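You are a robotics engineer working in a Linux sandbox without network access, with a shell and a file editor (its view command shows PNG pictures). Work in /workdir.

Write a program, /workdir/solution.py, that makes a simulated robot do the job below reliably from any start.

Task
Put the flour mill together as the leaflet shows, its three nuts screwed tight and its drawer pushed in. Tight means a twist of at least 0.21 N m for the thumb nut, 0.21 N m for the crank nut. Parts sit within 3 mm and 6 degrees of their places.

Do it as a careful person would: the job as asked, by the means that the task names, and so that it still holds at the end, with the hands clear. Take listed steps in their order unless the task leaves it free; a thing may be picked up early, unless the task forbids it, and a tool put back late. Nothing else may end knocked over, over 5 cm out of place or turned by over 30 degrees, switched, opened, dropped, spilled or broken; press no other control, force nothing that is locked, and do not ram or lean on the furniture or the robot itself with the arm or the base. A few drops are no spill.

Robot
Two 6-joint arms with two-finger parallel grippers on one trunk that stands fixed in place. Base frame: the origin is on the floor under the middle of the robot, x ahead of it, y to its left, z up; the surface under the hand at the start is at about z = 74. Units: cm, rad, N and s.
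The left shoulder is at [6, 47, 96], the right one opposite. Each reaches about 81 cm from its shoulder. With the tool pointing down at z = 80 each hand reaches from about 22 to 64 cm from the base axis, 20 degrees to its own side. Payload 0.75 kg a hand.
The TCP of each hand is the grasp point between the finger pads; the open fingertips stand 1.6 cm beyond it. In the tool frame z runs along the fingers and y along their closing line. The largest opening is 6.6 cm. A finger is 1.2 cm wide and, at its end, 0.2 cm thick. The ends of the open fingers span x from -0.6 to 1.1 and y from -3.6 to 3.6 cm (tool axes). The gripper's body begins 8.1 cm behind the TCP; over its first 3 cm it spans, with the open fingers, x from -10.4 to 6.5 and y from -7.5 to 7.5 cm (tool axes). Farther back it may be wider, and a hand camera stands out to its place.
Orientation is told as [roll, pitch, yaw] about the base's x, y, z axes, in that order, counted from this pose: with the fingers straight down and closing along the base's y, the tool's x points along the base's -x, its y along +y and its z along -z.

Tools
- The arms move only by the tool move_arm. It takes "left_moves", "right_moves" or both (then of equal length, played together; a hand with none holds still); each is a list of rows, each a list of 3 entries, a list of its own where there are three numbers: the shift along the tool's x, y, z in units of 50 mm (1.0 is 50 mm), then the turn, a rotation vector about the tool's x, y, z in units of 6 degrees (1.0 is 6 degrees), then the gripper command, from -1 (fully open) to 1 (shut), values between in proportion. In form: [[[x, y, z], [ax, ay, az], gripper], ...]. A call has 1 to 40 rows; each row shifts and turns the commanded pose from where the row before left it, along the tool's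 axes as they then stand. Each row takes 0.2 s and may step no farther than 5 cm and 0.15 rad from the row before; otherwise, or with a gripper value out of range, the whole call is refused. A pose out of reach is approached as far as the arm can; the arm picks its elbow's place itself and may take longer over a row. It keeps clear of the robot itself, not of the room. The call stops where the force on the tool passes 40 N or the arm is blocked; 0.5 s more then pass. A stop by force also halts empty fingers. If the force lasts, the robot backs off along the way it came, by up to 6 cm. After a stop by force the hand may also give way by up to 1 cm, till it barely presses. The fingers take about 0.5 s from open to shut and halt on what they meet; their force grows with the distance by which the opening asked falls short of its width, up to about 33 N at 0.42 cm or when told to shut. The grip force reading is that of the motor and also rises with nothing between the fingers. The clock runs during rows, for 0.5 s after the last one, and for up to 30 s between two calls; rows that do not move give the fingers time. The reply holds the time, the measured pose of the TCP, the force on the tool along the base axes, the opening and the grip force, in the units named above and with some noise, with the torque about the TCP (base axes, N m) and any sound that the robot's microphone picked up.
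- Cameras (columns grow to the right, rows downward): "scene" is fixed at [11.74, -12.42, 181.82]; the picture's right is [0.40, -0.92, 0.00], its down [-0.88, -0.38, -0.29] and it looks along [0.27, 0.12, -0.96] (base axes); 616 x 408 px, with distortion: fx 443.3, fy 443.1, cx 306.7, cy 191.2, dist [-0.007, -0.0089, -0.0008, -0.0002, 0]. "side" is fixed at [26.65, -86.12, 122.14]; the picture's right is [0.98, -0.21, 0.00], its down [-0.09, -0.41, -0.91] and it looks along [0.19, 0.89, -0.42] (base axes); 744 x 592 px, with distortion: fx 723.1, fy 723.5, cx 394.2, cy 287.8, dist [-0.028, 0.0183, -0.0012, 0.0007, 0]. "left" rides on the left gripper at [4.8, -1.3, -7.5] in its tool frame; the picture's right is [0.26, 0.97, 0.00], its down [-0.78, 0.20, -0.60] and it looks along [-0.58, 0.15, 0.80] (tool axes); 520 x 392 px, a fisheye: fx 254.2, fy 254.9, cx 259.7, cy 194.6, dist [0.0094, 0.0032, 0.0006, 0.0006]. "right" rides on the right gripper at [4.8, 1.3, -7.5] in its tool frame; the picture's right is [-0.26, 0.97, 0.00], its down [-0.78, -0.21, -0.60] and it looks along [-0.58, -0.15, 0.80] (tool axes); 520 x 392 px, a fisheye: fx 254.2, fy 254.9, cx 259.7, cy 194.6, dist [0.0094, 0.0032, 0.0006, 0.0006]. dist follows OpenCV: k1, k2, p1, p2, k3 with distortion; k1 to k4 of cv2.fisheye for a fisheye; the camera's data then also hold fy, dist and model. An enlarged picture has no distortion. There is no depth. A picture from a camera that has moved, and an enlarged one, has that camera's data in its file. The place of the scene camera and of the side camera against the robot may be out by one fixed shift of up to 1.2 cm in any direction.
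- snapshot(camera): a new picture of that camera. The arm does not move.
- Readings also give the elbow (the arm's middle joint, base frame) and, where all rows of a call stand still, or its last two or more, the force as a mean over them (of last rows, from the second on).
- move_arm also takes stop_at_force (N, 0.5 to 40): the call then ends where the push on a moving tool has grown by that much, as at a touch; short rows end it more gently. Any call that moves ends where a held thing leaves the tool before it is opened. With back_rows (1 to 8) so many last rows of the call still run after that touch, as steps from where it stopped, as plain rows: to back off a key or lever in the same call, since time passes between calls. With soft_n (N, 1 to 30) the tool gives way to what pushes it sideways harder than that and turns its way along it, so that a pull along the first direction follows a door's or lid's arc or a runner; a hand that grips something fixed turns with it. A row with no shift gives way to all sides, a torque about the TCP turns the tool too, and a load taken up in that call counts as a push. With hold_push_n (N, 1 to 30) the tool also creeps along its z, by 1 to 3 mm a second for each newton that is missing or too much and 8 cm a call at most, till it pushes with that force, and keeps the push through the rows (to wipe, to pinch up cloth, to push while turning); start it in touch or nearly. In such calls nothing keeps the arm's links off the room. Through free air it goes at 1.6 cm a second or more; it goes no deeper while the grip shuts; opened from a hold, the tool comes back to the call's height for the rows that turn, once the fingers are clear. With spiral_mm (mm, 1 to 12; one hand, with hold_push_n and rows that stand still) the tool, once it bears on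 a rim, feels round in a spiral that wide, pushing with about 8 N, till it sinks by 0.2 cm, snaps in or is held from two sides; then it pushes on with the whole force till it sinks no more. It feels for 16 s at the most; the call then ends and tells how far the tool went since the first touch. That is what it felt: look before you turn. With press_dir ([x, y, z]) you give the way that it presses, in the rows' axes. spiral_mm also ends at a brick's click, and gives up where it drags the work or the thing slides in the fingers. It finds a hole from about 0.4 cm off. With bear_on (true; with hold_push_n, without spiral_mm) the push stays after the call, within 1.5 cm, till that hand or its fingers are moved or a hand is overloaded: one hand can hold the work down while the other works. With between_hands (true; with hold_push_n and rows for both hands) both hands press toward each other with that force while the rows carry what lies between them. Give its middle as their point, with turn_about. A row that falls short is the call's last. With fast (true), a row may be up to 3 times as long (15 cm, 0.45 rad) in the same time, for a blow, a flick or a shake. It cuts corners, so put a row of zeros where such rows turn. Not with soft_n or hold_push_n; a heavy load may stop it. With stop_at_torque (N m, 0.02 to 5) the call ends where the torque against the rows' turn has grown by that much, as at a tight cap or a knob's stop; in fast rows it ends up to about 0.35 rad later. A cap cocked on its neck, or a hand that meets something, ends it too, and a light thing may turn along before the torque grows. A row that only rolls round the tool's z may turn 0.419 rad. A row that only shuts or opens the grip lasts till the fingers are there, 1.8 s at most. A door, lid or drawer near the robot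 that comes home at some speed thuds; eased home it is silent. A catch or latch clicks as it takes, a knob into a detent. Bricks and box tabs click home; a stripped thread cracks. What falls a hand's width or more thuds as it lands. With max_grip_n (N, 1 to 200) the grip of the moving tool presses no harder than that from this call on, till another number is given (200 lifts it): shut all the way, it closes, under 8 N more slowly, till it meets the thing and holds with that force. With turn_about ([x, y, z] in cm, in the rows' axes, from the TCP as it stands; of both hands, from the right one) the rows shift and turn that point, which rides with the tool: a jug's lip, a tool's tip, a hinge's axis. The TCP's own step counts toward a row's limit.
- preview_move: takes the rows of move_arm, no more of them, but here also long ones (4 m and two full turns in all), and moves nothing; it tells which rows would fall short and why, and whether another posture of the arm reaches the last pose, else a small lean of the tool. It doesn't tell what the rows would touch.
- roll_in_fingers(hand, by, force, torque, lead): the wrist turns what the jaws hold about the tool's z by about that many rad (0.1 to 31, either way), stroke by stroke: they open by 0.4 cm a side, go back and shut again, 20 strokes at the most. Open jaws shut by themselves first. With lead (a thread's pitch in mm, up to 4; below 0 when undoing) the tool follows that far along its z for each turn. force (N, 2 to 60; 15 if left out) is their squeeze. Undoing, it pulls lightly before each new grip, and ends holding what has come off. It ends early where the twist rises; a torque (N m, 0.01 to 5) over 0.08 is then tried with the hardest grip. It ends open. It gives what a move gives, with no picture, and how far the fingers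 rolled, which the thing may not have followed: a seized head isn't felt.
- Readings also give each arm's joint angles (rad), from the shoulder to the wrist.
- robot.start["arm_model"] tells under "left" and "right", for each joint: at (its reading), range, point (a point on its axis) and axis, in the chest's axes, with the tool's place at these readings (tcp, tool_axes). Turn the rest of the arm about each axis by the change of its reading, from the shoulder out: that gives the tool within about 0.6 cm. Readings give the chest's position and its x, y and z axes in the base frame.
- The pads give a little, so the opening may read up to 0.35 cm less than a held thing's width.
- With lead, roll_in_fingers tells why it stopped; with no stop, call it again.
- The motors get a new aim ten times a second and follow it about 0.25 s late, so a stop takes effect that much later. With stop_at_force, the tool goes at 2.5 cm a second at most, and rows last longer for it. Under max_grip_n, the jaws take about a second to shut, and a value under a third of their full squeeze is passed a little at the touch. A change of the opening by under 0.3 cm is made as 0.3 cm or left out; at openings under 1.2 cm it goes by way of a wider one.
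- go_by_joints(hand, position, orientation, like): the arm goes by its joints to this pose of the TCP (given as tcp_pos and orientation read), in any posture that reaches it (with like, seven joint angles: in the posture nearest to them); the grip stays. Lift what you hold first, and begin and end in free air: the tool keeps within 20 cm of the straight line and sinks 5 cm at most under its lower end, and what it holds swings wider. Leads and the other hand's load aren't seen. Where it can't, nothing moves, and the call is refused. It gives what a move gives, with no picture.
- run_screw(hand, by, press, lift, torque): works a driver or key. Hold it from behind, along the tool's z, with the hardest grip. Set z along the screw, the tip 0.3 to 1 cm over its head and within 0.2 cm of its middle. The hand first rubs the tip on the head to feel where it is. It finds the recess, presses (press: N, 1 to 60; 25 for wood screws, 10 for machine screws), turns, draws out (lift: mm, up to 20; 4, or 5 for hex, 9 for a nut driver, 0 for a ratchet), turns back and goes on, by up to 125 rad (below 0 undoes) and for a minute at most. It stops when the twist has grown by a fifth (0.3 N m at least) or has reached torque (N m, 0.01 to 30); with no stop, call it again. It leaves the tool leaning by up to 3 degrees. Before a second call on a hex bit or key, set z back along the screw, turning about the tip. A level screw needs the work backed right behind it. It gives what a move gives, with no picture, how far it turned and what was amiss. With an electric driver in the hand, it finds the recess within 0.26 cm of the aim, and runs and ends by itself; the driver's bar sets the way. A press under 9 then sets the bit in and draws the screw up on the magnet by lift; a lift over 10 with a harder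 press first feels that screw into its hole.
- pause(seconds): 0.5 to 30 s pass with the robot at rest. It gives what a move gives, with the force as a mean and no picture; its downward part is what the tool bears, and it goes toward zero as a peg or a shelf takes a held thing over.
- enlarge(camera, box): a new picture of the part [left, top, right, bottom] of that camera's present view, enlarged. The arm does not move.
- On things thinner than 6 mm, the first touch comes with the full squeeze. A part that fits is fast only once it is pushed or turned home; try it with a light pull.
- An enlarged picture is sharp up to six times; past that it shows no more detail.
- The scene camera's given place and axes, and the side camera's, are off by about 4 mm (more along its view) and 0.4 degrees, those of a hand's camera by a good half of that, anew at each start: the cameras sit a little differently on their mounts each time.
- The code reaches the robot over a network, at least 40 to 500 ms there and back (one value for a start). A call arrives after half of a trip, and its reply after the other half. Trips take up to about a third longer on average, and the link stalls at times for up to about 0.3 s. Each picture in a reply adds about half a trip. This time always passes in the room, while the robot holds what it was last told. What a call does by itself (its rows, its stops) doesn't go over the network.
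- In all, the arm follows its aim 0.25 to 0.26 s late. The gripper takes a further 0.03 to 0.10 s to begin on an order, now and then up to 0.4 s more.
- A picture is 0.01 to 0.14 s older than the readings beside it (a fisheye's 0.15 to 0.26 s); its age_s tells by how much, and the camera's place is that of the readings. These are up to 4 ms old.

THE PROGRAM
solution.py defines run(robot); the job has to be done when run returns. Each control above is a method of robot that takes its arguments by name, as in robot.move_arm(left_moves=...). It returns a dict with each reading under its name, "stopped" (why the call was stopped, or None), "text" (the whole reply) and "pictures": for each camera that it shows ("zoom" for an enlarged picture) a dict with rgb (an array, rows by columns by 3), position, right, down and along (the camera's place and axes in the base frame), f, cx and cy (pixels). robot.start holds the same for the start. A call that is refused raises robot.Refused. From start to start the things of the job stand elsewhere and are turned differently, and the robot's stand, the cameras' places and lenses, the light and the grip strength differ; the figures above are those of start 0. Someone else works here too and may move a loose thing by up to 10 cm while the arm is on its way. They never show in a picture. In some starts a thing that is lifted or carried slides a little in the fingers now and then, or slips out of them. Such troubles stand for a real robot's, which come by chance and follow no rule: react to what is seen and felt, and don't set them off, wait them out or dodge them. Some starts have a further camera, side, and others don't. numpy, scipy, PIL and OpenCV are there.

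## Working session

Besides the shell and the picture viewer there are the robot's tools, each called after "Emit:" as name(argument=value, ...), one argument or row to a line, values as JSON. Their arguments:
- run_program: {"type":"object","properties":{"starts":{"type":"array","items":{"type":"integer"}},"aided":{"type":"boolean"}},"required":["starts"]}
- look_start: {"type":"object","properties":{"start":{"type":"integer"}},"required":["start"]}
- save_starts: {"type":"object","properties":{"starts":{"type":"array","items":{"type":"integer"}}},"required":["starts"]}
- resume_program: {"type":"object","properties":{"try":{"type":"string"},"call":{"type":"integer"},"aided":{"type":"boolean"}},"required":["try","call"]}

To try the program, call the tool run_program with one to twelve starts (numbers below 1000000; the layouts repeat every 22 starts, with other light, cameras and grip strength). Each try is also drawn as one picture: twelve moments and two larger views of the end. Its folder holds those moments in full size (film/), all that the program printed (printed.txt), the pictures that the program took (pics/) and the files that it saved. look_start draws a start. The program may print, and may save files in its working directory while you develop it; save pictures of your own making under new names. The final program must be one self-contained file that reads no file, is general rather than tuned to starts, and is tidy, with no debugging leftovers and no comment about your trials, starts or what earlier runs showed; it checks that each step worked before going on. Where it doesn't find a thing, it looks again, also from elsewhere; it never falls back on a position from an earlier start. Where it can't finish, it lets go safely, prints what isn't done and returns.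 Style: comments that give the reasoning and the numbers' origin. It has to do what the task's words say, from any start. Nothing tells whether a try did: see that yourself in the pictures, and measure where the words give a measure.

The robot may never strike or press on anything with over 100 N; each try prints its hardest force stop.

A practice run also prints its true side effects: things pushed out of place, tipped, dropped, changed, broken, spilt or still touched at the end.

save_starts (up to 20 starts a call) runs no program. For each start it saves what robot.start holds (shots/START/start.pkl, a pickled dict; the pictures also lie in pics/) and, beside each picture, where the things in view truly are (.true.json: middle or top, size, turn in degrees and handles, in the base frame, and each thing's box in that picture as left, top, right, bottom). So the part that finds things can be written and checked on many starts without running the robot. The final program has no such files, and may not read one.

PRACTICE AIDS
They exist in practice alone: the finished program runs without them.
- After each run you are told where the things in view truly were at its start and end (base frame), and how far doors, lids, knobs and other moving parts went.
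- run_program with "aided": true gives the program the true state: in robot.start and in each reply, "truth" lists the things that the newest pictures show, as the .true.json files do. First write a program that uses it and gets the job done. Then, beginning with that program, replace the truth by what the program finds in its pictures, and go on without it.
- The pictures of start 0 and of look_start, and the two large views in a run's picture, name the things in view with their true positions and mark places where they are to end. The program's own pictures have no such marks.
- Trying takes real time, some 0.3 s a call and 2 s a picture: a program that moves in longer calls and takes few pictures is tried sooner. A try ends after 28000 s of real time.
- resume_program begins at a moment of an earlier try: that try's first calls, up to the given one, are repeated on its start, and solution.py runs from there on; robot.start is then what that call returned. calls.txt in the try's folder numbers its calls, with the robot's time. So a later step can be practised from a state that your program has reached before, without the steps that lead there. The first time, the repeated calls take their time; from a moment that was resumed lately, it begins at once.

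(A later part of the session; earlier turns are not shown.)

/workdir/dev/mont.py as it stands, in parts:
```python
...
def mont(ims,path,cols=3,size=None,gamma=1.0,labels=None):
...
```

```bash
cd /workdir && cat src/30_vision.py && cat dev/kin0.py
```

```text
# ---------------------------------------------------------------------------
# Pictures: finding a mesh's edges in them
# ---------------------------------------------------------------------------

class Picture:
    """One picture with its lens. Points are given in the camera's own axes."""

    def __init__(self, data):
        self.rgb = np.asarray(data["rgb"])[..., :3]
        self.height, self.width = self.rgb.shape[:2]
        self.f, self.fy = data["f"], data.get("fy", data["f"])
        self.centre = np.array([data["cx"], data["cy"]])
        self.model, self.dist = data.get("model"), data.get("dist")
        u, _, v = np.linalg.svd(np.array([data["right"], data["down"], data["along"]], float).T)
        self.told = pose(data["position"], u @ v)
        # The root evens out the contrast of black and of bright parts.
        self.tone = np.sqrt(self.rgb.astype(np.float32) + 12)
        self._blurred, self._fields = {}, {}

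    def project(self, points):
        x, y, z = np.moveaxis(np.asarray(points, float), -1, 0)
        k = self.dist
        if self.model == "fisheye":
            r = np.maximum(np.hypot(x, y), 1e-9)
            t = np.arctan2(r, z)
            scale = t * (1 + k[0] * t ** 2 + k[1] * t ** 4 + k[2] * t ** 6 + k[3] * t ** 8) / r
            x, y = x * scale, y * scale
        else:
            z = np.maximum(z, 1e-3)
            x, y = x / z, y / z
            if k is not None:
                r2 = np.minimum(x * x + y * y, 1.5)
                g = 1 + k[0] * r2 + k[1] * r2 ** 2 + k[4] * r2 ** 3
                x, y = (x * g + 2 * k[2] * x * y + k[3] * (r2 + 2 * x * x),
                        y * g + k[2] * (r2 + 2 * y * y) + 2 * k[3] * x * y)
        return np.stack([self.f * x, self.fy * y], -1) + self.centre

    def ray(self, pixels):
        pixels = np.asarray(pixels, float)
        aim = pixels
        for _ in range(6):
            x, y = np.moveaxis((aim - self.centre) / (self.f, self.fy), -1, 0)
            if self.model == "fisheye":
                t = np.maximum(np.hypot(x, y), 1e-9)
                ray = np.stack([x * np.sin(t) / t, y * np.sin(t) / t, np.cos(t)], -1)
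            else:
                ray = unit(np.stack([x, y, np.ones_like(x)], -1))
            aim = aim + pixels - self.project(ray)
        return ray

    def holds(self, pixels, margin=3):
        inside = ((pixels >= margin) & (pixels <= (self.width - 1 - margin, self.height - 1 - margin))).all(-1)
        if self.model == "fisheye":  # beyond 64 degrees lies the lens's dark rim
            inside &= np.linalg.norm(pixels - self.centre, axis=-1) < 1.12 * self.f
        return inside

    def blurred(self, sigma):
        if sigma not in self._blurred:
            self._blurred[sigma] = cv2.GaussianBlur(self.tone, (0, 0), sigma)
        return self._blurred[sigma]

    def fields(self, shrink):
        """For eight directions, how clearly an edge runs across each at each pixel (0 to 1)."""
        if shrink not in self._fields:
            size = (self.width // shrink, self.height // shrink)
            small = cv2.resize(self.tone[:size[1] * shrink, :size[0] * shrink], size, interpolation=cv2.INTER_AREA)
            small = cv2.GaussianBlur(small, (0, 0), 0.8)
            gx, gy = cv2.Sobel(small, cv2.CV_32F, 1, 0, scale=1 / 8), cv2.Sobel(small, cv2.CV_32F, 0, 1, scale=1 / 8)
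            xx, xy, yy = (gx * gx).mean(2), (gx * gy).mean(2), (gy * gy).mean(2)
            power = xx + yy + 1e-9
            strength = power / (power + 0.01 + 2 * np.median(power))
            layers = []
            for a in np.arange(8) * math.pi / 8:
                share = (xx * math.cos(a) ** 2 + xy * math.sin(2 * a) + yy * math.sin(a) ** 2) / power
                layer = strength * share ** 6
                # What is as strong all around is texture, not an edge.
                layers.append(cv2.GaussianBlur(layer, (0, 0), 0.7) - 0.7 * cv2.blur(layer, (11, 11)))
            self._fields[shrink] = layers
        return self._fields[shrink]

    def edges_across(self, pixels, normals, reach):
        """Along each normal: the offsets of the picture's edges, and their clearness (0 if none)."""
        stride = max(1.0, reach / 14)
        steps = np.arange(-int(reach / stride) - 2, int(reach / stride) + 3) * stride
        tangents = np.c_[-normals[:, 1], normals[:, 0]]
        grid = (pixels[:, None, None] + steps[None, :, None, None] * normals[:, None, None]
                + (np.arange(-2, 3) * 1.5 * stride ** 0.5)[None, None, :, None] * tangents[:, None, None])
        grid = grid.astype(np.float32).reshape(len(pixels), -1, 2)
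        strip = cv2.remap(self.blurred(round(0.7 * stride, 1)), grid, None, cv2.INTER_LINEAR,
                          borderMode=cv2.BORDER_REPLICATE).reshape(len(pixels), len(steps), 5, 3)
        profile = strip.mean(2)
        across = np.linalg.norm(profile[:, 2:] - profile[:, :-2], axis=-1) / 2
        along = np.linalg.norm(strip[:, 1:-1, 3:].sum(2) - strip[:, 1:-1, :2].sum(2), axis=-1) / 9
        before, here, after = across[:, :-2], across[:, 1:-1], across[:, 2:]
        floor = max(0.05, 2.5 * np.quantile(across, 0.3))
        peak = (here >= before) & (here > after) & (here > floor) & (here > 1.8 * along[:, 1:-1] * stride ** 0.5)
        offsets = steps[2:-2] + stride * 0.5 * (before - after) / np.minimum(before - 2 * here + after, -1e-6)
        return np.where(peak, offsets, 0.0), np.where(peak, here ** 2 / (here ** 2 + 6 * floor ** 2), 0.0)


def hidden(points, triangles, slack=0.12):
    """Which points lie behind one of the triangles; all in the camera's axes."""
    normal = np.cross(triangles[:, 1] - triangles[:, 0], triangles[:, 2] - triangles[:, 0])
    level = (normal * triangles[:, 0]).sum(1)
    facing = (level < 0) & (triangles[:, :, 2].max(1) > 0.5)
    triangles, normal, level = triangles[facing], normal[facing], level[facing]
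    result = np.zeros(len(points), bool)
    if not len(points) or not len(triangles):
        return result
    spots = (points[:, :2] / points[:, 2:]).astype(np.float32)
    corners = (triangles[:, :, :2] / np.maximum(triangles[:, :, 2:], 1e-3)).astype(np.float32)
    low, high = corners.min(1), corners.max(1)
    near = np.flatnonzero((high >= spots.min(0)).all(1) & (low <= spots.max(0)).all(1))
    x, y = spots[:, :1], spots[:, 1:]
    i, j = np.nonzero((x >= low[near, 0]) & (x <= high[near, 0]) & (y >= low[near, 1]) & (y <= high[near, 1]))
    j = near[j]
    sides = np.cross(triangles, np.roll(triangles, -1, 1))
    inside = (np.einsum("nk,nsk->ns", points[i], sides[j]) < 0).all(1)
    i, j = i[inside], j[inside]
    share = level[j] / np.minimum((normal[j] * points[i]).sum(1), -1e-12)
    result[i[(1 - share) * np.linalg.norm(points[i], axis=1) > slack]] = True
    return result


def outline(picture, mesh, T, screens=None, spacing=6.0, most=700, margin=3):
    """Points on the mesh's visible edges, with the edges' directions, in the mesh's own axes.

    T is the mesh's pose in the camera's axes, `screens` are other things' triangles there.
    """
    a, b, n0, n1 = np.moveaxis(mesh.edges, 1, 0)
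    sight = unit(inverse(T)[:3, 3] - (a + b) / 2)
    f0, f1 = (n0 * sight).sum(1), (n1 * sight).sum(1)
    shown = (f0 * f1 < 0) | (mesh.crease & (np.minimum(f0, f1) > 0.03))
    a, b = a[shown], b[shown]
    ends = apply(T, np.stack([a, b]))
    length = np.linalg.norm(unit(ends[0]) - unit(ends[1]), axis=1) * picture.f
    total = np.cumsum(length)
    if not len(total) or total[-1] < spacing:
        return np.zeros((0, 3)), np.zeros((0, 3))
    marks = np.arange(spacing / 2, total[-1], spacing)
    k = np.searchsorted(total, marks)
    points = b[k] + ((total[k] - marks) / length[k])[:, None] * (a[k] - b[k])
    seen = apply(T, points)
    keep = np.flatnonzero((seen[:, 2] > 1.0) & picture.holds(picture.project(seen), margin))
    if len(keep) > 2 * most:
        keep = keep[np.linspace(0, len(keep) - 1, 2 * most).astype(int)]
    own = apply(T, mesh.triangles)
    keep = keep[~hidden(seen[keep], own if screens is None else np.concatenate([own, screens]))]
    return points[keep], unit(b[k] - a[k])[keep]


def in_picture(picture, T, points, directions):
    """The points' pixels, and their edges' normals there."""
    pixels = picture.project(apply(T, points))
    along = unit(picture.project(apply(T, points + 0.01 * directions)) - pixels)
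    return pixels, np.c_[-along[:, 1], along[:, 0]]


def slide_scores(picture, pixels, normals, reach, shrink):
    """How well the edges match for each shift of up to `reach` pixels, in steps of `shrink`."""
    layers = picture.fields(shrink)
    height, width = layers[0].shape
    n = int(reach / shrink) + 1
    scores = np.zeros((2 * n + 1, 2 * n + 1), np.float32)
    kinds = np.round(np.arctan2(normals[:, 1], normals[:, 0]) * 8 / math.pi).astype(int) % 8
    for (x, y), kind in zip(np.round((pixels + 0.5) / shrink - 0.5).astype(int).tolist(), kinds.tolist()):
        x0, x1, y0, y1 = max(x - n, 0), min(x + n + 1, width), max(y - n, 0), min(y + n + 1, height)
        if x0 < x1 and y0 < y1:
            scores[y0 - y + n:y1 - y + n, x0 - x + n:x1 - x + n] += layers[kind][y0:y1, x0:x1]
    return scores / max(len(pixels), 1), np.arange(-n, n + 1) * float(shrink)


def pixel_slopes(picture, T, points, normals):
    """How far each point moves along its normal in the picture for a twist of the mesh."""
    seen = apply(T, points)
    pixels = picture.project(seen)
    slope = np.stack([((picture.project(seen + 1e-3 * T[:3, k]) - pixels) * normals).sum(1)
                      for k in range(3)], 1) / 1e-3
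    return np.c_[slope, np.cross(points, slope)]


def snap(offsets, clearness, moved, sigma):
    """For each point the likely offset of its edge in the picture, and how sure that match is."""
    weights = clearness * np.exp(-0.5 * ((offsets - moved[:, None]) / sigma) ** 2)
    total = weights.sum(1)
    return (weights * offsets).sum(1) / np.maximum(total, 1e-9), total / (total + 0.15)

import numpy as np, pickle, time
from scipy.spatial.transform import Rotation as Rot
np.set_printoptions(precision=3, suppress=True, linewidth=200)
DOWN=np.diag([-1.,1,-1])
def rv(v): return Rot.from_rotvec(v).as_matrix()
def vr(R): return Rot.from_matrix(R).as_rotvec()
def pose(R=None,p=(0,0,0)):
    T=np.eye(4)
    if R is not None: T[:3,:3]=R
    T[:3,3]=p; return T
def inv(T): return pose(T[:3,:3].T,-T[:3,:3].T@T[:3,3])
def rpy(a): return Rot.from_euler('xyz',a).as_matrix()@DOWN
def to_rpy(R): return Rot.from_matrix(R@DOWN).as_euler('xyz')
def tool(p,az=0,tilt=0,roll=0):
    az,tilt,roll=np.radians([az,tilt,roll])
    return pose(rv([0,0,az])@rv([0,-tilt,0])@DOWN@rv([0,0,roll]),p)
J6=[0,1,3,4,5,6]
class Kin:
    def __init__(s,start,side):
        m=start['arm_model'][side]; c=np.array([0,0,96.])
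        s.at=np.array(m['at'])[J6]; s.pt=np.array(m['point'])[J6]+c; s.ax=np.array(m['axis'])[J6]; s.ax/=np.linalg.norm(s.ax,axis=1)[:,None]
        s.T0=pose(Rot.from_matrix(np.array(m['tool_axes']).T).as_matrix(),np.array(m['tcp'])+c); s.rng=np.array(m['range'])[J6]
    def chain(s,q):
        T=np.eye(4); P=[];A=[];Ts=[]
        for i in range(6):
            P.append(T[:3,:3]@s.pt[i]+T[:3,3]); A.append(T[:3,:3]@s.ax[i])
            R=rv(s.ax[i]*(q[i]-s.at[i])); T=T@pose(R,s.pt[i]-R@s.pt[i]); Ts.append(T)
        return T@s.T0,np.array(P),np.array(A)
    def fk(s,q): return s.chain(q)[0]
    def jac(s,q):
        T,P,A=s.chain(q); return np.vstack([np.cross(A,T[:3,3]-P).T,A.T])
    def ik(s,T,q):
        q=np.array(q,float)
        for _ in range(50):
            F=s.fk(q); e=np.r_[T[:3,3]-F[:3,3],20*vr(T[:3,:3]@F[:3,:3].T)]
            if np.abs(e).max()<1e-4: break
            J=s.jac(q); J[3:]*=20
            d=np.linalg.solve(J.T@J+1e-2*np.eye(6),J.T@e); q+=d*min(1,0.3/np.abs(d).max())
        return q
class Arm:
    def __init__(s,robot,side,log):
        s.r=robot; s.side=side; s.kin=Kin(robot.start,side) if 'arm_model' in robot.start else None; s.log=log; s.g=-1; s.take(robot.start); s.cmd=s.T.copy()
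    def take(s,r):
        s.last=r
        s.T=pose(rpy(r[s.side+'_orientation']),r[s.side+'_tcp_pos']); s.q=np.array(r[s.side+'_joint angles'])[J6]
        s.F=np.array(r.get(s.side+'_mean force',r[s.side+'_ft_force'])); s.M=np.array(r[s.side+'_moment']); s.gap=r[s.side+'_finger_gap']
    def note(s,tag):
        s.log.append(dict(tag=tag,side=s.side,cmd=s.cmd.copy(),T=s.T,q=s.q,F=s.F,M=s.M,gap=s.gap,clock=s.last['clock'],stopped=s.last['stopped']))
    def joints(s,T,tag='j'):
        q=s.kin.ik(T,s.q)
        r=s.r.go_by_joints(hand=s.side,position=list(map(float,T[:3,3])),orientation=list(map(float,to_rpy(T[:3,:3]))),like=list(map(float,np.insert(q,2,0))))
        s.cmd=T.copy(); s.take(r); s.note(tag); return r
    def rows(s,T,step=4.0,turn=0.14,n=None):
        d=T[:3,3]-s.cmd[:3,3]; w=vr(s.cmd[:3,:3].T@T[:3,:3])
        n=n or int(max(1,np.ceil(max(np.linalg.norm(d)/step,np.linalg.norm(w)/turn))))
        R=s.cmd[:3,:3]; out=[]
        for i in range(n):
            out.append([list(map(float,R.T@d/n/5)),list(map(float,w/n/np.radians(6))),float(s.g)]); R=R@rv(w/n)
        return out
    def go(s,T,tag='m',still=0,step=4.0,n=None,**kw):
        rows=s.rows(T,step,n=n)+[[[0,0,0],[0,0,0],float(s.g)]]*still
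        for i in range(0,len(rows),40):
            r=s.r.move_arm(**{s.side+'_moves':rows[i:i+40]},**kw)
        s.cmd=T.copy(); s.take(r); s.note(tag); return r
    def by(s,d,**kw):
        T=s.cmd.copy(); T[:3,3]+=d; return s.go(T,**kw)
    def grip(s,g,**kw):
        s.g=g; return s.go(s.cmd,tag='g',still=1,**kw)
def project(p,X):
    import cv2
    X=np.atleast_2d(X).astype(float); R=np.array([p['right'],p['down'],p['along']]); c=(X-np.array(p['position']))@R.T
    x,y=c[:,0]/c[:,2],c[:,1]/c[:,2]
    if p.get('model')=='fisheye':
        r=np.hypot(c[:,0],c[:,1]); t=np.arctan2(r,c[:,2]); k=p['dist']; td=t*(1+k[0]*t**2+k[1]*t**4+k[2]*t**6+k[3]*t**8)
        x,y=c[:,0]/r*td,c[:,1]/r*td
    elif 'dist' in p:
        k=p['dist']; r2=x*x+y*y; g=1+k[0]*r2+k[1]*r2*r2+k[4]*r2**3
        x,y=x*g+2*k[2]*x*y+k[3]*(r2+2*x*x),y*g+k[2]*(r2+2*y*y)+2*k[3]*x*y
    return np.c_[p['f']*x+p['cx'],p.get('fy',p['f'])*y+p['cy']]
def zoom(robot,cam,campic,X,rad):
    X=np.array(X,float); pts=X+rad*np.array([campic['right'],-np.array(campic['right']),campic['down'],-np.array(campic['down'])])
    uv=project(campic,pts); h,w=campic['rgb'].shape[:2]
    b=[max(0,uv[:,0].min()),max(0,uv[:,1].min()),min(w,uv[:,0].max()),min(h,uv[:,1].max())]
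    if b[2]-b[0]<8 or b[3]-b[1]<8: return None
    return robot.enlarge(camera=cam,box=[int(round(v)) for v in b])['pictures']['zoom']
```

```bash
cd /workdir && cat dev/cad.py dev/cad.json dev/fitcad.py && cat solution.py
```

```text
"""Parametric shapes, for measuring."""
import sys, glob
for f in ('10_math','20_mesh','30_vision'): exec(open(f'/workdir/src/{f}.py').read())
def base(p):
    m=Mesh()
    m.prism(rectangle(p['pw'],p['pd'],p['pc']),p['p0'],p['ph'],bevel=p['pb'],creases=False)
    m.prism(rectangle(p['tw'],p['td'],p['tc']),p['t0'],p['t1'])
    w=(p['ww']-p['ow'])/2
    for s in (-1,1):
        m.prism(rectangle(w,p['wd'],0,s*(p['ow']+w)/2,p['wy']),p['ph'],p['t0'])
        m.lathe([(p['sr'],p['t1']),(p['sr'],p['s1']-p['st']),(p['sr']*.5,p['s1']),(0,p['s1'])],s*p['sx'],n=24,creases=False)
        m.mark(rectangle(p['slw'],p['sld'],0,0,s*p['sly']),p['t1'])
    m.prism(rectangle(p['ow'],0.8,0,0,p['wy']+p['wd']/2-0.4),p['ph'],p['t0'],edges=False)
    return m.mark(circle(p['hr']),p['t1'])
def bushing(p):
    return Mesh().lathe([(p['b'],0),(p['r0']-p['c0'],0),(p['r0'],p['c0']),(p['r0'],p['h0']),(p['r1'],p['h0']),(p['r1'],p['h1']-p['c']),(p['r1']-p['c'],p['h1']),(p['b']+p['cb'],p['h1']),(p['b'],p['h1']-p['cb']),(p['b'],0)])
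def spindle(p):
    m=Mesh().lathe([(0,0),(p['r0']-.1,0),(p['r0'],.1),(p['r0'],p['z1']),(p['rc']-p['c'],p['z1']),(p['rc'],p['z1']+p['c']),(p['rc'],p['z2']-p['c']),(p['rc']-p['c'],p['z2']),(0,p['z2'])])
    m.prism(rectangle(p['q1'],p['q1']),p['z2'],p['z3'])
    m.lathe([(p['r'],p['z3']),(p['r'],p['z4']),(0,p['z4'])],n=24)
    m.prism(rectangle(p['q2'],p['q2']),p['z4'],p['z5'])
    return m.lathe([(p['rt'],p['z5']),(p['rt'],p['z6']-.25),(p['rt']*.5,p['z6']),(0,p['z6'])],n=24,creases=False)
def burr(p):
    m=Mesh().lathe([(0,0),(p['r0'],0),(p['r0'],p['z0']),(p['r1'],p['z1']),(p['rh'],p['z1'])],creases=False)
    m.lathe([(p['rh'],p['z1']),(p['rh'],p['h']),(0,p['h'])])
    return m.mark(rectangle(p['q'],p['q']),p['h'])
def lozenge(R,r,x):
    a=math.acos((R-r)/x); pts=[]
    for cx,rad,a0,a1,n in ((x,r,-a,a,9),(0,R,a,math.pi-a,5),(-x,r,math.pi-a,math.pi+a,9),(0,R,math.pi+a,2*math.pi-a,5)):
        t=np.linspace(a0,a1,n); pts.append(np.c_[cx+rad*np.cos(t),rad*np.sin(t)])
    return np.concatenate(pts)
def housing(p):
    m=Mesh().prism(lozenge(p['fR'],p['fr'],p['fx']),0,p['fh'])
    m.lathe([(p['R'],p['fh']),(p['R'],p['h']-p['c']),(p['R']-p['c'],p['h']),(p['b']+p['cb'],p['h']),(p['b'],p['h']-p['cb']),(p['b'],p['z2']),(p['b2'],p['z2']),(p['b2'],p['fh'])])
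    for s in (-1,1): m.mark(circle(p['hr'],s*p['hx'],n=20),p['fh'])
    return m
def hopper(p):
    return Mesh().lathe([(p['b'],0),(p['r0'],0),(p['r0'],p['z0']),(p['r1'],p['z0']),(p['r1'],p['z1']),(p['r2'],p['z2']),(p['R'],p['z2']),(p['R'],p['h']),(p['Ri'],p['h']),(p['Ri'],p['z3']),(p['b'],p['z4']),(p['b'],0)],n=48)
def spacer(p):
    return Mesh().lathe([(p['b'],0),(p['r']-p['c'],0),(p['r'],p['c']),(p['r'],p['h']-p['c']),(p['r']-p['c'],p['h']),(p['b']+p['cb'],p['h']),(p['b'],p['h']-p['cb']),(p['b'],0)],n=24)
def bridge(p):
    m=Mesh().prism(rectangle(p['l'],p['w'],p['c']),0,p['h'])
    for x,r in ((-p['hx'],p['hr']),(0,p['cr']),(p['hx'],p['hr'])): m.mark(circle(r,x,n=24),p['h'])
    return m
def crank(p):
    m=Mesh().lathe([(0,0),(p['r'],0),(p['r'],p['h']),(0,p['h'])]).mark(rectangle(p['q'],p['q']),p['h'])
    m.prism(rectangle(p['L']-1.2,p['w'],0,p['L']/2+0.1),p['a0'],p['a1'])
    m.lathe([(0,p['e0']),(p['er'],p['e0']),(p['er'],p['e1']),(0,p['e1'])],p['L'])
    return m.lathe([(p['k0'],p['e1']),(p['k1'],p['kz1']),(p['k2'],p['kz2']),(p['k2'],p['kz3']),(p['k4'],p['kz4']),(p['k5'],p['H']),(0,p['H'])],p['L'],creases=False)
def thumb(p):
    return Mesh().lathe([(p['b'],0),(p['r0'],0),(p['r0'],p['h0']),(p['r1']-p['c1'],p['h0']),(p['r1'],p['h0']+p['c1']),(p['r1'],p['h1']-p['c']),(p['r1']-p['c'],p['h1']),(p['b']+p['cb'],p['h1']),(p['b'],p['h1']-p['cb']),(p['b'],0)])
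def cnut(p):
    a=np.arange(48)*2*math.pi/48; star=(p['r1']-p['lobe']*(1-np.cos(8*a))/2)[:,None]*np.c_[np.cos(a),np.sin(a)]
    m=Mesh().lathe([(0,0),(p['r0'],0),(p['r0'],p['h0'])])
    return m.loft([at_height(star*k,z) for k,z in ((0,p['h0']),(1,p['h0']),(1,p['h1']),(p['k'],p['h2']),(p['k2'],p['h']),(0,p['h']))],creases=False)
def drawer(p):
    m=Mesh(); y0,y1=p['y0'],p['y1']
    out=rectangle(p['w'],y1-y0,0,0,(y0+y1)/2); inn=rectangle(p['w']-2*p['t'],y1-y0-p['t'],0,0,(y0+y1-p['t'])/2)
    m.loft([at_height(o,z) for o,z in ((out*0,p['z0']),(out,p['z0']),(out,p['h']),(inn,p['h']),(inn,p['fl']),(inn*0,p['fl']))])
    m.prism(rectangle(p['W'],p['T'],0,0,y0-p['T']/2),0,p['H'])
    place=pose((0,y0-p['T'],p['kz']),rot((math.pi/2,0,0)))
    return m.lathe([(p['k0'],0),(p['k0'],p['ka']),(p['k1'],p['kb']),(p['k1'],p['kc']),(0,p['kc'])],place=place)
P=dict(
 base=dict(pw=17,pd=12.4,pc=.4,p0=0.0,ph=1.2,pb=.12,tw=15,td=10.6,tc=.4,t0=5.8,t1=6.8,ww=14,ow=6.4,wd=9.8,wy=0,sr=.3,s1=19,st=.25,sx=5.8,slw=1.6,sld=.6,sly=1.8,hr=.85),
 bushing=dict(b=.55,r0=.8,c0=.06,h0=1.0,r1=1.3,h1=1.9,c=.06,cb=.07),
 spindle=dict(r0=.5,z1=1.9,rc=1.0,c=.06,z2=2.4,q1=1.1,z3=4.9,r=.5,z4=12.8,q2=.7,z5=14.4,rt=.3,z6=15.5),
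 burr=dict(r0=1.98,z0=.4,r1=1.35,z1=2.1,rh=1.2,h=3.2,q=1.15),
 housing=dict(fR=2.9,fr=1.0,fx=5.8,fh=.7,R=2.9,h=4.6,c=.1,b=2.3,cb=.05,z2=3.8,b2=2.1,hr=.35,hx=5.8),
 hopper=dict(b=1.8,r0=2.2,z0=.6,r1=2.7,z1=2.0,r2=4.2,z2=4.8,R=4.4,h=5.3,Ri=4.1,z3=4.9,z4=1.8),
 spacer=dict(b=.35,r=.8,c=.06,h=8.8,cb=.05),
 bridge=dict(l=13.8,w=3,c=.5,h=1,hx=5.8,hr=.35,cr=.85),
 crank=dict(r=1.0,h=1.6,q=.75,L=9.6,w=1.2,a0=1.0,a1=1.5,e0=0,er=.85,e1=1.6,k0=.7,k1=1.0,kz1=3.2,k2=1.3,kz2=4.2,kz3=5.0,k4=1.0,kz4=5.5,k5=.5,H=5.8),
 thumb=dict(b=.3,r0=.8,h0=.5,r1=1.39,c1=.08,h1=1.5,c=.08,cb=.07),
 cnut=dict(r0=.85,h0=1.3,r1=1.45,lobe=.12,h1=2.3,k=.85,h2=2.55,k2=.35,h=2.7),
 drawer=dict(y0=-3.0,y1=6.05,w=6.0,t=.4,z0=0,h=4.0,fl=.4,W=6.8,T=.8,H=4.4,kz=2.2,k0=.45,ka=.7,k1=1.0,kb=1.1,kc=2.25),
)
import json,os
if os.path.exists('/workdir/dev/cad.json'):
    for k,v in json.load(open('/workdir/dev/cad.json')).items(): P[k].update({a:b for a,b in v.items() if a in P[k]})
NAMES={'flour mill base':'base','bushing':'bushing','spindle':'spindle','cone burr':'burr','burr housing':'housing','hopper':'hopper','spacer':'spacer','bridge bar':'bridge','crank':'crank','thumb nut':'thumb','crank nut':'cnut','flour drawer':'drawer'}
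def true_pose(t):
    T=flat(t['centre'][0],t['centre'][1],t['foot_top_z'][0],t['yaw']*DEG)
    if t['name']=='crank': T=T@pose((-4.95,0,0))
    return T
def draw(pic,items,scale=1,gamma=0.7):
    im=np.uint8(255*(pic.rgb/255.)**gamma); im=cv2.resize(im,None,fx=scale,fy=scale,interpolation=cv2.INTER_CUBIC)
    for px,col in items:
        for x,y in px: cv2.circle(im,(int(round(((x+.5)*scale-.5)*16)),int(round(((y+.5)*scale-.5)*16))),12,col,-1,cv2.LINE_AA,4)
    return im
{"base": {"pw": 17.0003709301658, "pd": 12.398064574258349, "pc": 0.31267139148669365, "p0": -0.20165407999613896, "ph": 1.2742592711714855, "pb": 0.3275374950718999, "tw": 14.913754790092291, "td": 11.234117461859809, "tc": 0.4585759531791384, "t0": 5.800255719513548, "t1": 6.7943696441046395, "ww": 14.02320136712903, "ow": 6.047815362911296, "wd": 10.359216089377052, "wy": -0.02695367834766608, "sr": 0.2146616970541848, "s1": 19.00005719584761, "st": 0.29212689568091355, "sx": 5.714056123865125, "slw": 1.745094593472518, "sld": 0.6088039046944221, "sly": 1.7761631466209071, "hr": 0.7954350918465289}, "bushing": {"b": 0.5244913156707771, "r0": 0.8010199849518149, "c0": 0.11876412990282337, "h0": 1.1504318148444999, "r1": 1.3016613472906886, "h1": 1.9000891692395976, "c": -0.0011378902853013953, "cb": 0.00447776143200862}, "spindle": {"r0": 0.5210823348973639, "z1": 1.803423934424017, "rc": 0.996663554308603, "c": 0.020209019021842432, "z2": 2.276865507492718, "q1": 1.0689176180965163, "z3": 4.760638706961935, "r": 0.49918321828467216, "z4": 12.570729478900041, "q2": 0.610524494107582, "z5": 14.373603369591102, "rt": 0.282132240258898, "z6": 15.500451678373953}, "burr": {"r0": 2.0607786673041963, "z0": 0.526995792497429, "r1": 1.4561276558053273, "z1": 1.9781098155159935, "rh": 1.2039252191385916, "h":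 3.1998641692605294, "q": 1.1683890828653531}, "housing": {"fR": 2.7215309396909775, "fr": 1.1516485147219813, "fx": 5.656953352739499, "fh": 0.7567109120522807, "R": 2.9035124952391045, "h": 4.593626093013289, "c": 0.01978100239780174, "b": 2.2816036840531346, "cb": 0.026021262083996122, "z2": 3.7472439234096684, "b2": 2.2288114824105136, "hr": 0.379059978868158, "hx": 5.6411079158850415}, "hopper": {"b": 1.8519357112117245, "r0": 2.0965300034073424, "z0": 0.6786358492136245, "r1": 2.6821423831232427, "z1": 2.2911981564792505, "r2": 4.395574343233363, "z2": 4.6956892521560585, "R": 4.400220084719609, "h": 5.299743780973189, "Ri": 4.154374559991452, "z3": 4.814350703096145, "z4": 1.6923376138680644}, "spacer": {"b": 0.34765079176071434, "r": 0.8032804964160359, "c": 0.00614285296523064, "h": 8.797588530914496, "cb": 0.0005350263514681408}, "bridge": {"l": 13.800391003286375, "w": 3.000444094335829, "c": 0.4982665528349977, "h": 0.9946113784409375, "hx": 5.609594116297973, "hr": 0.35482791877725056, "cr": 0.8304846035092827}, "crank": {"r": 1.081198251102431, "h": 1.7928821315260732, "q": 0.7160774682819688, "L": 9.54518061533585, "w": 1.3185789454078107, "a0": 1.1522834154695654, "a1": 1.6861015830685695, "e0": -0.017959933583774193, "er": 0.8753658738733998, "e1": 1.821782004984, "k0": 0.651333081062947, "k1": 0.933081959194361, "kz1": 3.038500385874327, "k2": 1.2979778755257865, "kz2": 4.025007582114764, "kz3": 5.144935260277354, "k4": 1.094851764432104, "kz4": 5.410357170521914, "k5": 0.6516748804637048, "H": 5.8010111797190875}, "thumb": {"b": 0.33317993251917405, "r0": 0.7672761398874922, "h0": 0.5101291746649322, "r1": 1.410962796287677, "c1": 0.0032874241548535876, "h1": 1.4925087090082203, "c": 0.08370564892951451, "cb": 0.08296578768464027}, "cnut": {"r0": 0.8845691523313829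, "h0": 1.375554886096742, "r1": 1.5054500400243318, "lobe": 0.11556953486569095, "h1": 2.4111667219609494, "k": 0.9268080869505707, "h2": 2.517427392651468, "k2": 0.35, "h": 2.7}, "drawer": {"y0": -3.042534639395886, "y1": 6.05000389945278, "w": 5.8053103340405485, "t": 0.472810293409276, "z0": 0.005845091533582223, "h": 4.1855800783983375, "fl": 0.48679784526770087, "W": 6.797507049469597, "T": 0.7685227752800553, "H": 4.397488405545139, "kz": 2.4065698240185336, "k0": 0.4830310262246424, "ka": 0.8899452965755283, "k1": 0.9866770198827304, "kb": 1.1756949376613175, "kc": 2.2146159445785787}}import sys; sys.path.insert(0,'/workdir/dev')
from cad import *; from mont import *; import pickle,time
np.set_printoptions(precision=3,suppress=True,linewidth=200)
FIX=dict(base=dict(pw=17,pd=12.4,s1=19),bushing=dict(r1=1.3,h1=1.9),spindle=dict(z6=15.5,rc=1.0),burr=dict(h=3.2),housing=dict(h=4.6,R=2.9),hopper=dict(R=4.4,h=5.3),spacer=dict(r=.8,h=8.8),bridge=dict(l=13.8,w=3.0,h=1.0),crank=dict(H=5.8,k2=1.3),thumb=dict(h1=1.5),cnut=dict(h=2.7),drawer=dict(W=6.8,H=4.4,y1=6.05))
def locate(m,pts):
    a,b=m.edges[:,0],m.edges[:,1]; d=b-a
    t=np.clip(((pts[:,None]-a)*d).sum(2)/(d*d).sum(1),0,1); dist=np.linalg.norm(a+t[...,None]*d-pts[:,None],axis=2); k=dist.argmin(1)
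    return k,t[np.arange(len(pts)),k]
def fit(n,views,iters=(12,9,7,5,4,3,2,2,1.5,1.5,1.2,1.2),fix=None,make=None,p=None,show=True,sd0=0.3):
    p=p or P[n]; keys=list(p); make=make or globals()[n]; p0=dict(p); fix=FIX.get(n,{}) if fix is None else fix
    for it,sg in enumerate(iters):
        m=make(p); N=len(keys)+6*len(views); H=np.zeros((N,N)); g=np.zeros(N)
        dm=[]
        for k in keys:
            q=dict(p); q[k]+=1e-3; e=make(q).edges
            dm.append((e-m.edges)[:,:2]/1e-3 if e.shape==m.edges.shape else np.zeros_like(m.edges[:,:2]))
        dm=np.array(dm); sup=[]
        for vi,v in enumerate(views):
            pic,T=v['pic'],v['T']; pts,d=outline(pic,m,T,v.get('screens'),spacing=4)
            if len(pts)<10: sup.append(0); continue
            px,nr=in_picture(pic,T,pts,d)
            off,cl=pic.edges_across(px,nr,max(4,2.5*sg)); e,w=snap(off,cl,np.zeros(len(px)),sg)
            Jp=pixel_slopes(pic,T,pts,nr); k,t=locate(m,pts)
            dP=dm[:,k,0]*(1-t)[None,:,None]+dm[:,k,1]*t[None,:,None]
            J=np.zeros((len(pts),N)); J[:,:len(keys)]=(dP*Jp[None,:,:3]).sum(2).T; o=len(keys)+6*vi; J[:,o:o+6]=Jp
            ww=w/(sg*sg*4); H+=J.T@(J*ww[:,None]); g+=J.T@(ww*e); sup.append(w.mean())
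            dev=untwist(inverse(T)@v['T0']); s=np.array(v.get('sd',[.8,.8,.8,.012,.012,.015])); H[o:o+6,o:o+6]+=np.diag(1/s**2); g[o:o+6]+=dev/s**2
        for i,k in enumerate(keys):
            s=0.004 if k in fix else sd0*0.5; H[i,i]+=1/s**2; g[i]+=(fix.get(k,p0[k])-p[k])/s**2
        x=np.linalg.solve(H+1e-6*np.eye(N),g)
        for i,k in enumerate(keys): p[k]=float(p[k]+(x[i] if it>0 else 0))
        for vi,v in enumerate(views): v['T']=v['T']@twist(x[len(keys)+6*vi:][:6])
    sd=np.sqrt(np.diag(np.linalg.inv(H+1e-6*np.eye(N))))
    print(n,' '.join(f'{k}={p[k]:.3f}'+('?' if sd[i]>0.04 else '') for i,k in enumerate(keys))); print('   support',np.array(sup))
    m=make(p); ims=[]
    for v in views:
        pts,d=outline(v['pic'],m,v['T'],v.get('screens'),spacing=5); ims.append(draw(v['pic'],[(v['pic'].project(apply(v['T'],pts)),(0,255,0))]))
    return ims,sup
if __name__=='__main__':
  runs=[pickle.load(open(r+'/out.pkl','rb')) for r in sorted(glob.glob('runs/007_*')+glob.glob('runs/010_*'))]
  for n in sys.argv[1:]:
    views=[]; m=globals()[n](P[n])
    for o in runs:
        for k in o:
            if k[0] not in('side','scene') or o[k] is None or NAMES.get(k[1])!=n: continue
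            pic=Picture(o[k]); T0=inverse(pic.told)@true_pose(o['truth'][k[2]])
            scr=apply(T0,Mesh().prism(rectangle(8,8),-1,1.6).triangles) if n=='spindle' else None
            pts,d=outline(pic,m,T0,scr,spacing=4)
            if len(pts)<20: continue
            px,nr=in_picture(pic,T0,pts,d); sc,st=slide_scores(pic,px,nr,120,2); j,i=np.unravel_index(sc.argmax(),sc.shape)
            if sc.max()<0.17: continue
            sh=np.array([st[i],st[j],0])*T0[2,3]/pic.f
            views.append(dict(pic=pic,T0=shifted(T0,sh),T=shifted(T0,sh),screens=None if scr is None else scr+sh))
    ims,sup=fit(n,views,iters=(6,5,4,3,3,2,2,1.5,1.5,1.2,1.2) if n not in ('drawer','bridge') else (14,12,10,9,8,7,6,5,4,3,2,2,1.5,1.2))
    mont(ims[:12],f'/tmp/cad_{n}.png',4,500)
  json.dump(P,open('/workdir/dev/cad.json','w'))
import sys; sys.path.insert(0,'/workdir/dev')
from kin0 import *
def run(robot):
    log=[]; R=Arm(robot,'right',log); L=Arm(robot,'left',log); out={}
    R.joints(tool([25,-62,112],az=-40)); L.joints(tool([25,62,112],az=40))
    truth=robot.snapshot(camera='scene')['truth']; out['truth']=truth
    P=robot.start['pictures']['side']
    for i,t in enumerate(truth):
        c=np.array(t['centre'])
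        if t['name']=='spindle':
            for k,z in enumerate((78,83,87.5)): out['spindle',k]=zoom(robot,'side',P,[c[0],c[1],z],4.2)
        if 'base' in t['name']:
            for k,d in enumerate(([0,5.6,8],[0,-5.6,8],[0,0,-2.7],[-5,7,-7],[-5,0,-6])): out['base',k]=zoom(robot,'side',P,c+d,4.5)
    pickle.dump(out,open('out.pkl','wb'))
```

View /workdir/start0/pics/000_scene.png

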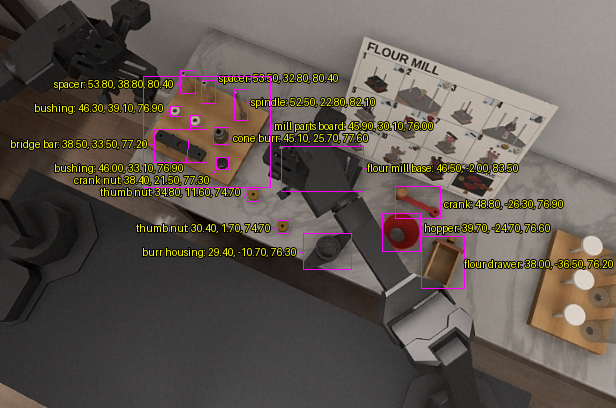

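View /workdir/start0/pics/000_side.png

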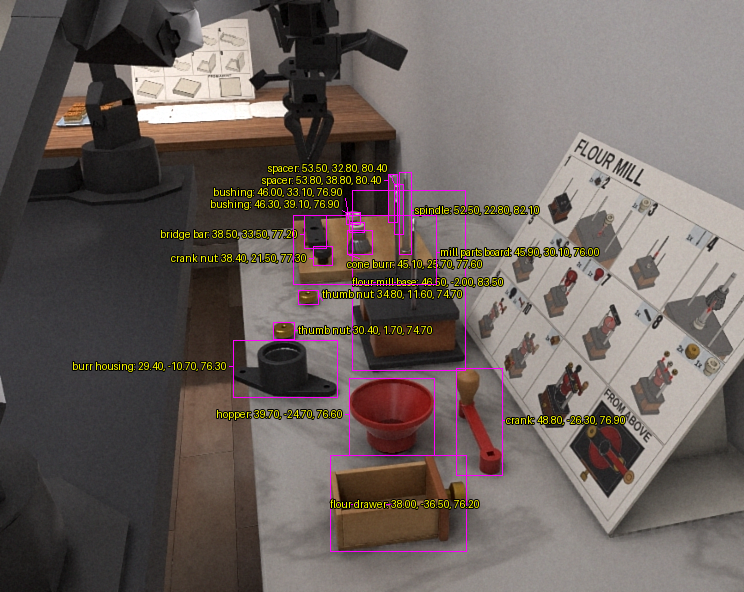

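View /workdir/start0/pics/000_right.png

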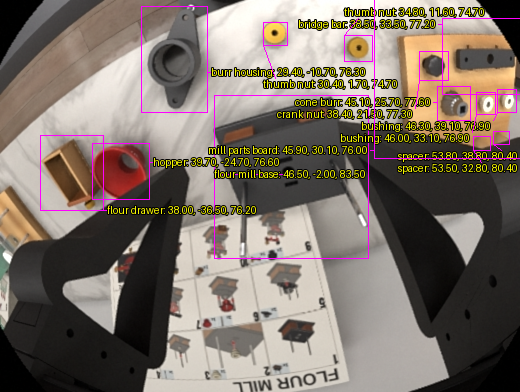

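```bash
cd /workdir && ls runs runs/* | head -120; cat dev/mont.py; python -c "
import pickle
s=pickle.load(open('shots/0/start.pkl','rb'))
print(s.keys())
import json
print(json.dumps(s['arm_model']))
print(s['text'])
"; ls shots/0 shots/0/pics; cat shots/0/pics/*scene*.true.json | head -c 5000
```

```text
runs:
003_start0
004_start0
005_start10
006_start0
007_start0
007_start3
008_start21
009_start21
010_start12
010_start13
010_start20
010_start34
011_start3

runs/003_start0:
calls.txt
film
film.png
pics
printed.txt
solution.py
z0.png
z1.png
z10.png
z2.png
z3.png
z4.png
z5.png
z6.png
z7.png
z8.png
z9.png

runs/004_start0:
calls.txt
film
film.png
pics
printed.txt
solution.py

runs/005_start10:
pics

runs/006_start0:
calls.txt
film
film.png
log.pkl
pics
printed.txt
solution.py

runs/007_start0:
calls.txt
film
film.png
out.pkl
pics
printed.txt
solution.py

runs/007_start3:
calls.txt
film
film.png
out.pkl
pics
printed.txt
solution.py

runs/008_start21:
calls.txt
film
film.png
pics
printed.txt
solution.py

runs/009_start21:
calls.txt
film
film.png
pics
printed.txt
solution.py

runs/010_start12:
calls.txt
film
film.png
out.pkl
pics
printed.txt
solution.py

runs/010_start13:
calls.txt
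film
film.png
out.pkl
pics
printed.txt
solution.py

runs/010_start20:
calls.txt
film
film.png
out.pkl
pics
printed.txt
solution.py

runs/010_start34:
calls.txt
film
film.png
out.pkl
import numpy as np
from PIL import Image, ImageDraw
def mont(ims,path,cols=3,size=None,gamma=1.0,labels=None):
    ims=[Image.fromarray(np.uint8(255*(np.asarray(i)[...,:3]/255.)**gamma)) for i in ims]
    if size: ims=[i.resize((size,int(size*i.size[1]/i.size[0])),Image.LANCZOS) for i in ims]
    w=max(i.size[0] for i in ims); h=max(i.size[1] for i in ims)
    W=Image.new('RGB',(w*cols,h*((len(ims)+cols-1)//cols)))
    for j,i in enumerate(ims):
        if labels: ImageDraw.Draw(i).text((3,3),str(labels[j]),fill=(255,255,0))
        W.paste(i,((j%cols)*w,(j//cols)*h))
    W.save(path)
dict_keys(['stopped', 'text', 'clock', 'left_tcp_pos', 'left_orientation', 'left_ft_force', 'left_moment', 'left_finger_gap', 'left_grip_force', 'left_joint angles', 'left_elbow', 'right_tcp_pos', 'right_orientation', 'right_ft_force', 'right_moment', 'right_finger_gap', 'right_grip_force', 'right_joint angles', 'right_elbow', 'chest position', 'chest axes', 'pictures', 'arm_model'])
{"left": {"at": [0.47752, -0.07959, 0.00017, 1.54252, -0.00175, 1.69245, 0.4763], "range": [[-3.05433, 3.05433], [-1.81514, 1.22173], [0.0, 0.0], [0.03491, 3.10669], [-3.05433, 3.05433], [-1.8326, 2.19911], [-3.05433, 3.05433]], "point": [[6.0, 47.0, -4.8], [6.0, 47.0, 0.0], [6.0, 47.0, 0.0], [9.15, 45.37, 30.38], [26.81, 36.23, 32.53], [35.64, 31.66, 33.61], [35.52, 31.74, 23.13]], "axis": [[0.0, 0.0, -1.0], [0.4596, 0.8881, 0.0], [0.0, 0.0, 0.0], [0.4596, 0.8881, 0.0], [-0.883, 0.4569, -0.1076], [0.4595, 0.8882, 0.0017], [0.0115, -0.0079, 0.9999]], "slides": [false, false, false, false, false, false, false], "tcp": [35.42, 31.82,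 13.63], "tool_axes": [[-0.9999, 0.0003, 0.0108], [0.0004, 1.0, 0.0079], [-0.0108, 0.0079, -0.9999]]}, "right": {"at": [0.98681, 0.68941, 0.0, 0.7175, 0.0, 1.75214, 0.98157], "range": [[-3.05433, 3.05433], [-1.81514, 1.22173], [0.0, 0.0], [0.03491, 3.10669], [-3.05433, 3.05433], [-1.8326, 2.19911], [-3.05433, 3.05433]], "point": [[6.0, -47.0, -4.81], [6.0, -47.0, 0.0], [6.0, -47.0, 0.0], [19.05, -27.25, 19.36], [29.93, -10.78, 22.62], [35.37, -2.55, 24.25], [35.27, -2.71, 13.78]], "axis": [[0.0, 0.0, 1.0], [-0.8343, 0.5513, 0.0], [0.0, 0.0, 0.0], [-0.8343, 0.5513, 0.0], [0.544, 0.8231, 0.163], [-0.8343, 0.5513, 0.0], [-0.0098, -0.0147, -0.9998]], "slides": [false, false, false, false, false, false, false], "tcp": [35.19, -2.85, 4.28], "tool_axes": [[-1.0, -0.0044, 0.009], [-0.0045, 0.9999, -0.0147], [-0.009, -0.0147, -0.9999]]}}
clock: 0.0
left_tcp_pos: [35.44, 31.8, 109.62]
left_orientation: [0.007, 0.01, 0.0]
left_ft_force: [-0.6, -0.1, 0.7]
left_moment: [0.03, 0.06, 0.02]
left_finger_gap: 6.6
left_grip_force: 0.1
left_joint angles: [0.478, -0.08, 0.0, 1.543, -0.002, 1.693, 0.476]
left_elbow: [9.21, 45.4, 126.39]
right_tcp_pos: [35.2, -2.87, 100.28]
right_orientation: [-0.014, 0.009, 0.005]
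right_ft_force: [-0.3, -0.8, -0.8]
right_moment: [0.03, 0.04, 0.0]
right_finger_gap: 6.6
right_grip_force: 0.0
right_joint angles: [0.986, 0.689, 0.0, 0.717, 0.0, 1.752, 0.981]
right_elbow: [19.11, -27.19, 115.4]
chest position: [0.01, -0.01, 96.0]
chest axes: [[1.0, 0.0, 0.0], [0.0, 1.0, 0.0], [0.0, 0.0, 1.0]]
shots/0:
pics
start.pkl

shots/0/pics:
000_left.json
000_left.png
000_left.true.json
000_right.json
000_right.png
000_right.true.json
000_scene.json
000_scene.png
000_scene.true.json
000_side.json
000_side.png
000_side.true.json
{"time_s": 0.0, "things": [{"name": "flour mill base", "centre": [46.5, -2.0, 83.5], "size": [17.0, 12.4, 19.0], "yaw": -92.0, "tilt": 0, "foot_top_z": [74.0, 93.0], "box": [281, 146, 363, 191]}, {"name": "flour drawer", "centre": [38.0, -36.5, 76.2], "size": [6.8, 12.1, 4.4], "yaw": 87.0, "tilt": 0, "foot_top_z": [74.0, 78.4], "box": [421, 236, 464, 288]}, {"name": "bushing", "centre": [46.3, 39.1, 76.9], "size": [2.6, 2.6, 1.9], "yaw": -93.0, "tilt": 0, "foot_top_z": [76.0, 77.9], "box": [170, 106, 181, 116]}, {"name": "bushing", "centre": [46.0, 33.1, 76.9], "size": [2.6, 2.6, 1.9], "yaw": -93.0, "tilt": 0, "foot_top_z": [76.0, 77.9], "box": [190, 115, 201, 126]}, {"name": "spindle", "centre": [52.5, 22.8, 82.1], "size": [2.0, 2.0, 15.5], "yaw": -93.0, "tilt": 0, "foot_top_z": [74.4, 89.9], "box": [234, 89, 247, 120]}, {"name": "cone burr", "centre": [45.1, 25.7, 77.6], "size": [4.1, 4.1, 3.2], "yaw": -93.0, "tilt": 0, "foot_top_z": [76.0, 79.2], "box": [213, 127, 229, 144]}, {"name": "burr housing", "centre": [29.4, -10.7, 76.3], "size": [13.6, 5.8, 4.6], "yaw": -30.0, "tilt": 0, "foot_top_z": [74.0, 78.6], "box": [303, 233, 351, 269]}, {"name": "hopper", "centre": [39.7, -24.7, 76.6], "size": [8.8, 8.8, 5.3], "yaw": -153.0, "tilt": 0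, "foot_top_z": [74.0, 79.3], "box": [382, 213, 420, 251]}, {"name": "spacer", "centre": [53.8, 38.8, 80.4], "size": [1.6, 1.6, 8.8], "yaw": -93.0, "tilt": 0, "foot_top_z": [76.0, 84.8], "box": [180, 70, 195, 93]}, {"name": "spacer", "centre": [53.5, 32.8, 80.4], "size": [1.6, 1.6, 8.8], "yaw": -93.0, "tilt": 0, "foot_top_z": [76.0, 84.8], "box": [201, 80, 215, 103]}, {"name": "bridge bar", "centre": [38.5, 33.5, 77.2], "size": [13.8, 3.0, 1.0], "yaw": -93.0, "tilt": 0, "foot_top_z": [76.7, 77.7], "box": [154, 129, 207, 162]}, {"name": "crank", "centre": [48.8, -26.3, 76.9], "size": [11.9, 2.6, 5.8], "yaw": 87.0, "tilt": 0, "foot_top_z": [74.0, 79.8], "box": [395, 186, 440, 218]}, {"name": "thumb nut", "centre": [34.8, 11.6, 74.7], "size": [2.8, 2.8, 1.5], "yaw": 65.0, "tilt": 0, "foot_top_z": [74.0, 75.5], "box": [247, 189, 259, 201]}, {"name": "thumb nut", "centre": [30.4, 1.7, 74.7], "size": [2.8, 2.8, 1.5], "yaw": -32.0, "tilt": 0, "foot_top_z": [74.0, 75.5], "box": [277, 220, 289, 233]}, {"name": "crank nut", "centre": [38.4, 21.5, 77.3], "size": [2.9, 2.9, 2.7], "yaw": 87.0, "tilt": 0, "foot_top_z": [76.0, 78.7], "box": [216, 157, 228, 169]}, {"name": "mill parts board", "centre": [45.9, 30.1, 76.0], "size": [25.0, 22.0, 4.0], "yaw": -93.0, "tilt": 0, "foot_top_z": [74.0, 78.0], "box": [143, 76, 270, 187]}]}
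```

```bash
cd /workdir && python -c "
import sys; sys.path.insert(0,'dev')
from mont import *
from PIL import Image
import numpy as np, pickle
ims=[np.array(Image.open(f'runs/003_start0/z{i}.png').convert('RGB')) for i in range(11)]
mont(ims,'/tmp/m.png',4,500)
o=pickle.load(open('runs/007_start0/out.pkl','rb'))
print(list(o.keys()))
"; cat runs/007_start0/solution.py
```

```text
['truth', ('side', 'flour mill base', 0), ('side', 'flour drawer', 1), ('side', 'bushing', 2), ('side', 'bushing', 3), ('side', 'spindle', 4), ('side', 'cone burr', 5), ('side', 'burr housing', 6), ('side', 'hopper', 7), ('side', 'spacer', 8), ('side', 'spacer', 9), ('side', 'bridge bar', 10), ('side', 'crank', 11), ('side', 'thumb nut', 12), ('side', 'thumb nut', 13), ('side', 'crank nut', 14), ('side', 'pusher', 15), ('scene', 'flour mill base', 0), ('scene', 'flour drawer', 1), ('scene', 'bushing', 2), ('scene', 'bushing', 3), ('scene', 'spindle', 4), ('scene', 'cone burr', 5), ('scene', 'burr housing', 6), ('scene', 'hopper', 7), ('scene', 'spacer', 8), ('scene', 'spacer', 9), ('scene', 'bridge bar', 10), ('scene', 'crank', 11), ('scene', 'thumb nut', 12), ('scene', 'thumb nut', 13), ('scene', 'crank nut', 14), ('scene', 'pusher', 15), ('grip', 0, 0), ('grip', 0, 1), ('grip', 1, 0), ('grip', 1, 1), ('grip', 2, 0), ('grip', 2, 1), ('grip', 3, 0), ('grip', 3, 1), ('grip', 4, 0), ('grip', 4, 1)]
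import sys; sys.path.insert(0,'/workdir/dev')
from kin0 import *
def run(robot):
    log=[]; R=Arm(robot,'right',log); L=Arm(robot,'left',log); out={}
    R.joints(tool([30,-45,108],az=0)); L.joints(tool([30,45,108],az=0))
    truth=robot.snapshot(camera='scene')['truth']; out['truth']=truth
    for cam in ('side','scene'):
        P=robot.start['pictures'][cam]
        for i,t in enumerate(truth):
            if 'leaflet' in t['name']: continue
            out[cam,t['name'],i]=zoom(robot,cam,P,t['centre'],max(3,0.56*np.linalg.norm(t['size'])))
    side=robot.start['pictures']['side']
    A=R if side['position'][1]<0 else L; s=np.sign(side['position'][1])
    for k,(az,g) in enumerate(((0,-1),(0,1),(90,-1),(90,1),(-90,-1))):
        A.g=g
        A.go(tool([40,s*30,97],az=az*-s-10*-s),still=2)
        p=zoom(robot,'side',side,A.T[:3,3]+[0,0,8],13); out['grip',k,0]=p
        if p: p['T']=A.T
        p=zoom(robot,'side',side,A.T[:3,3]+[0,0,2],5); out['grip',k,1]=p
        if p: p['T']=A.T
    pickle.dump(out,open('out.pkl','wb'))
```

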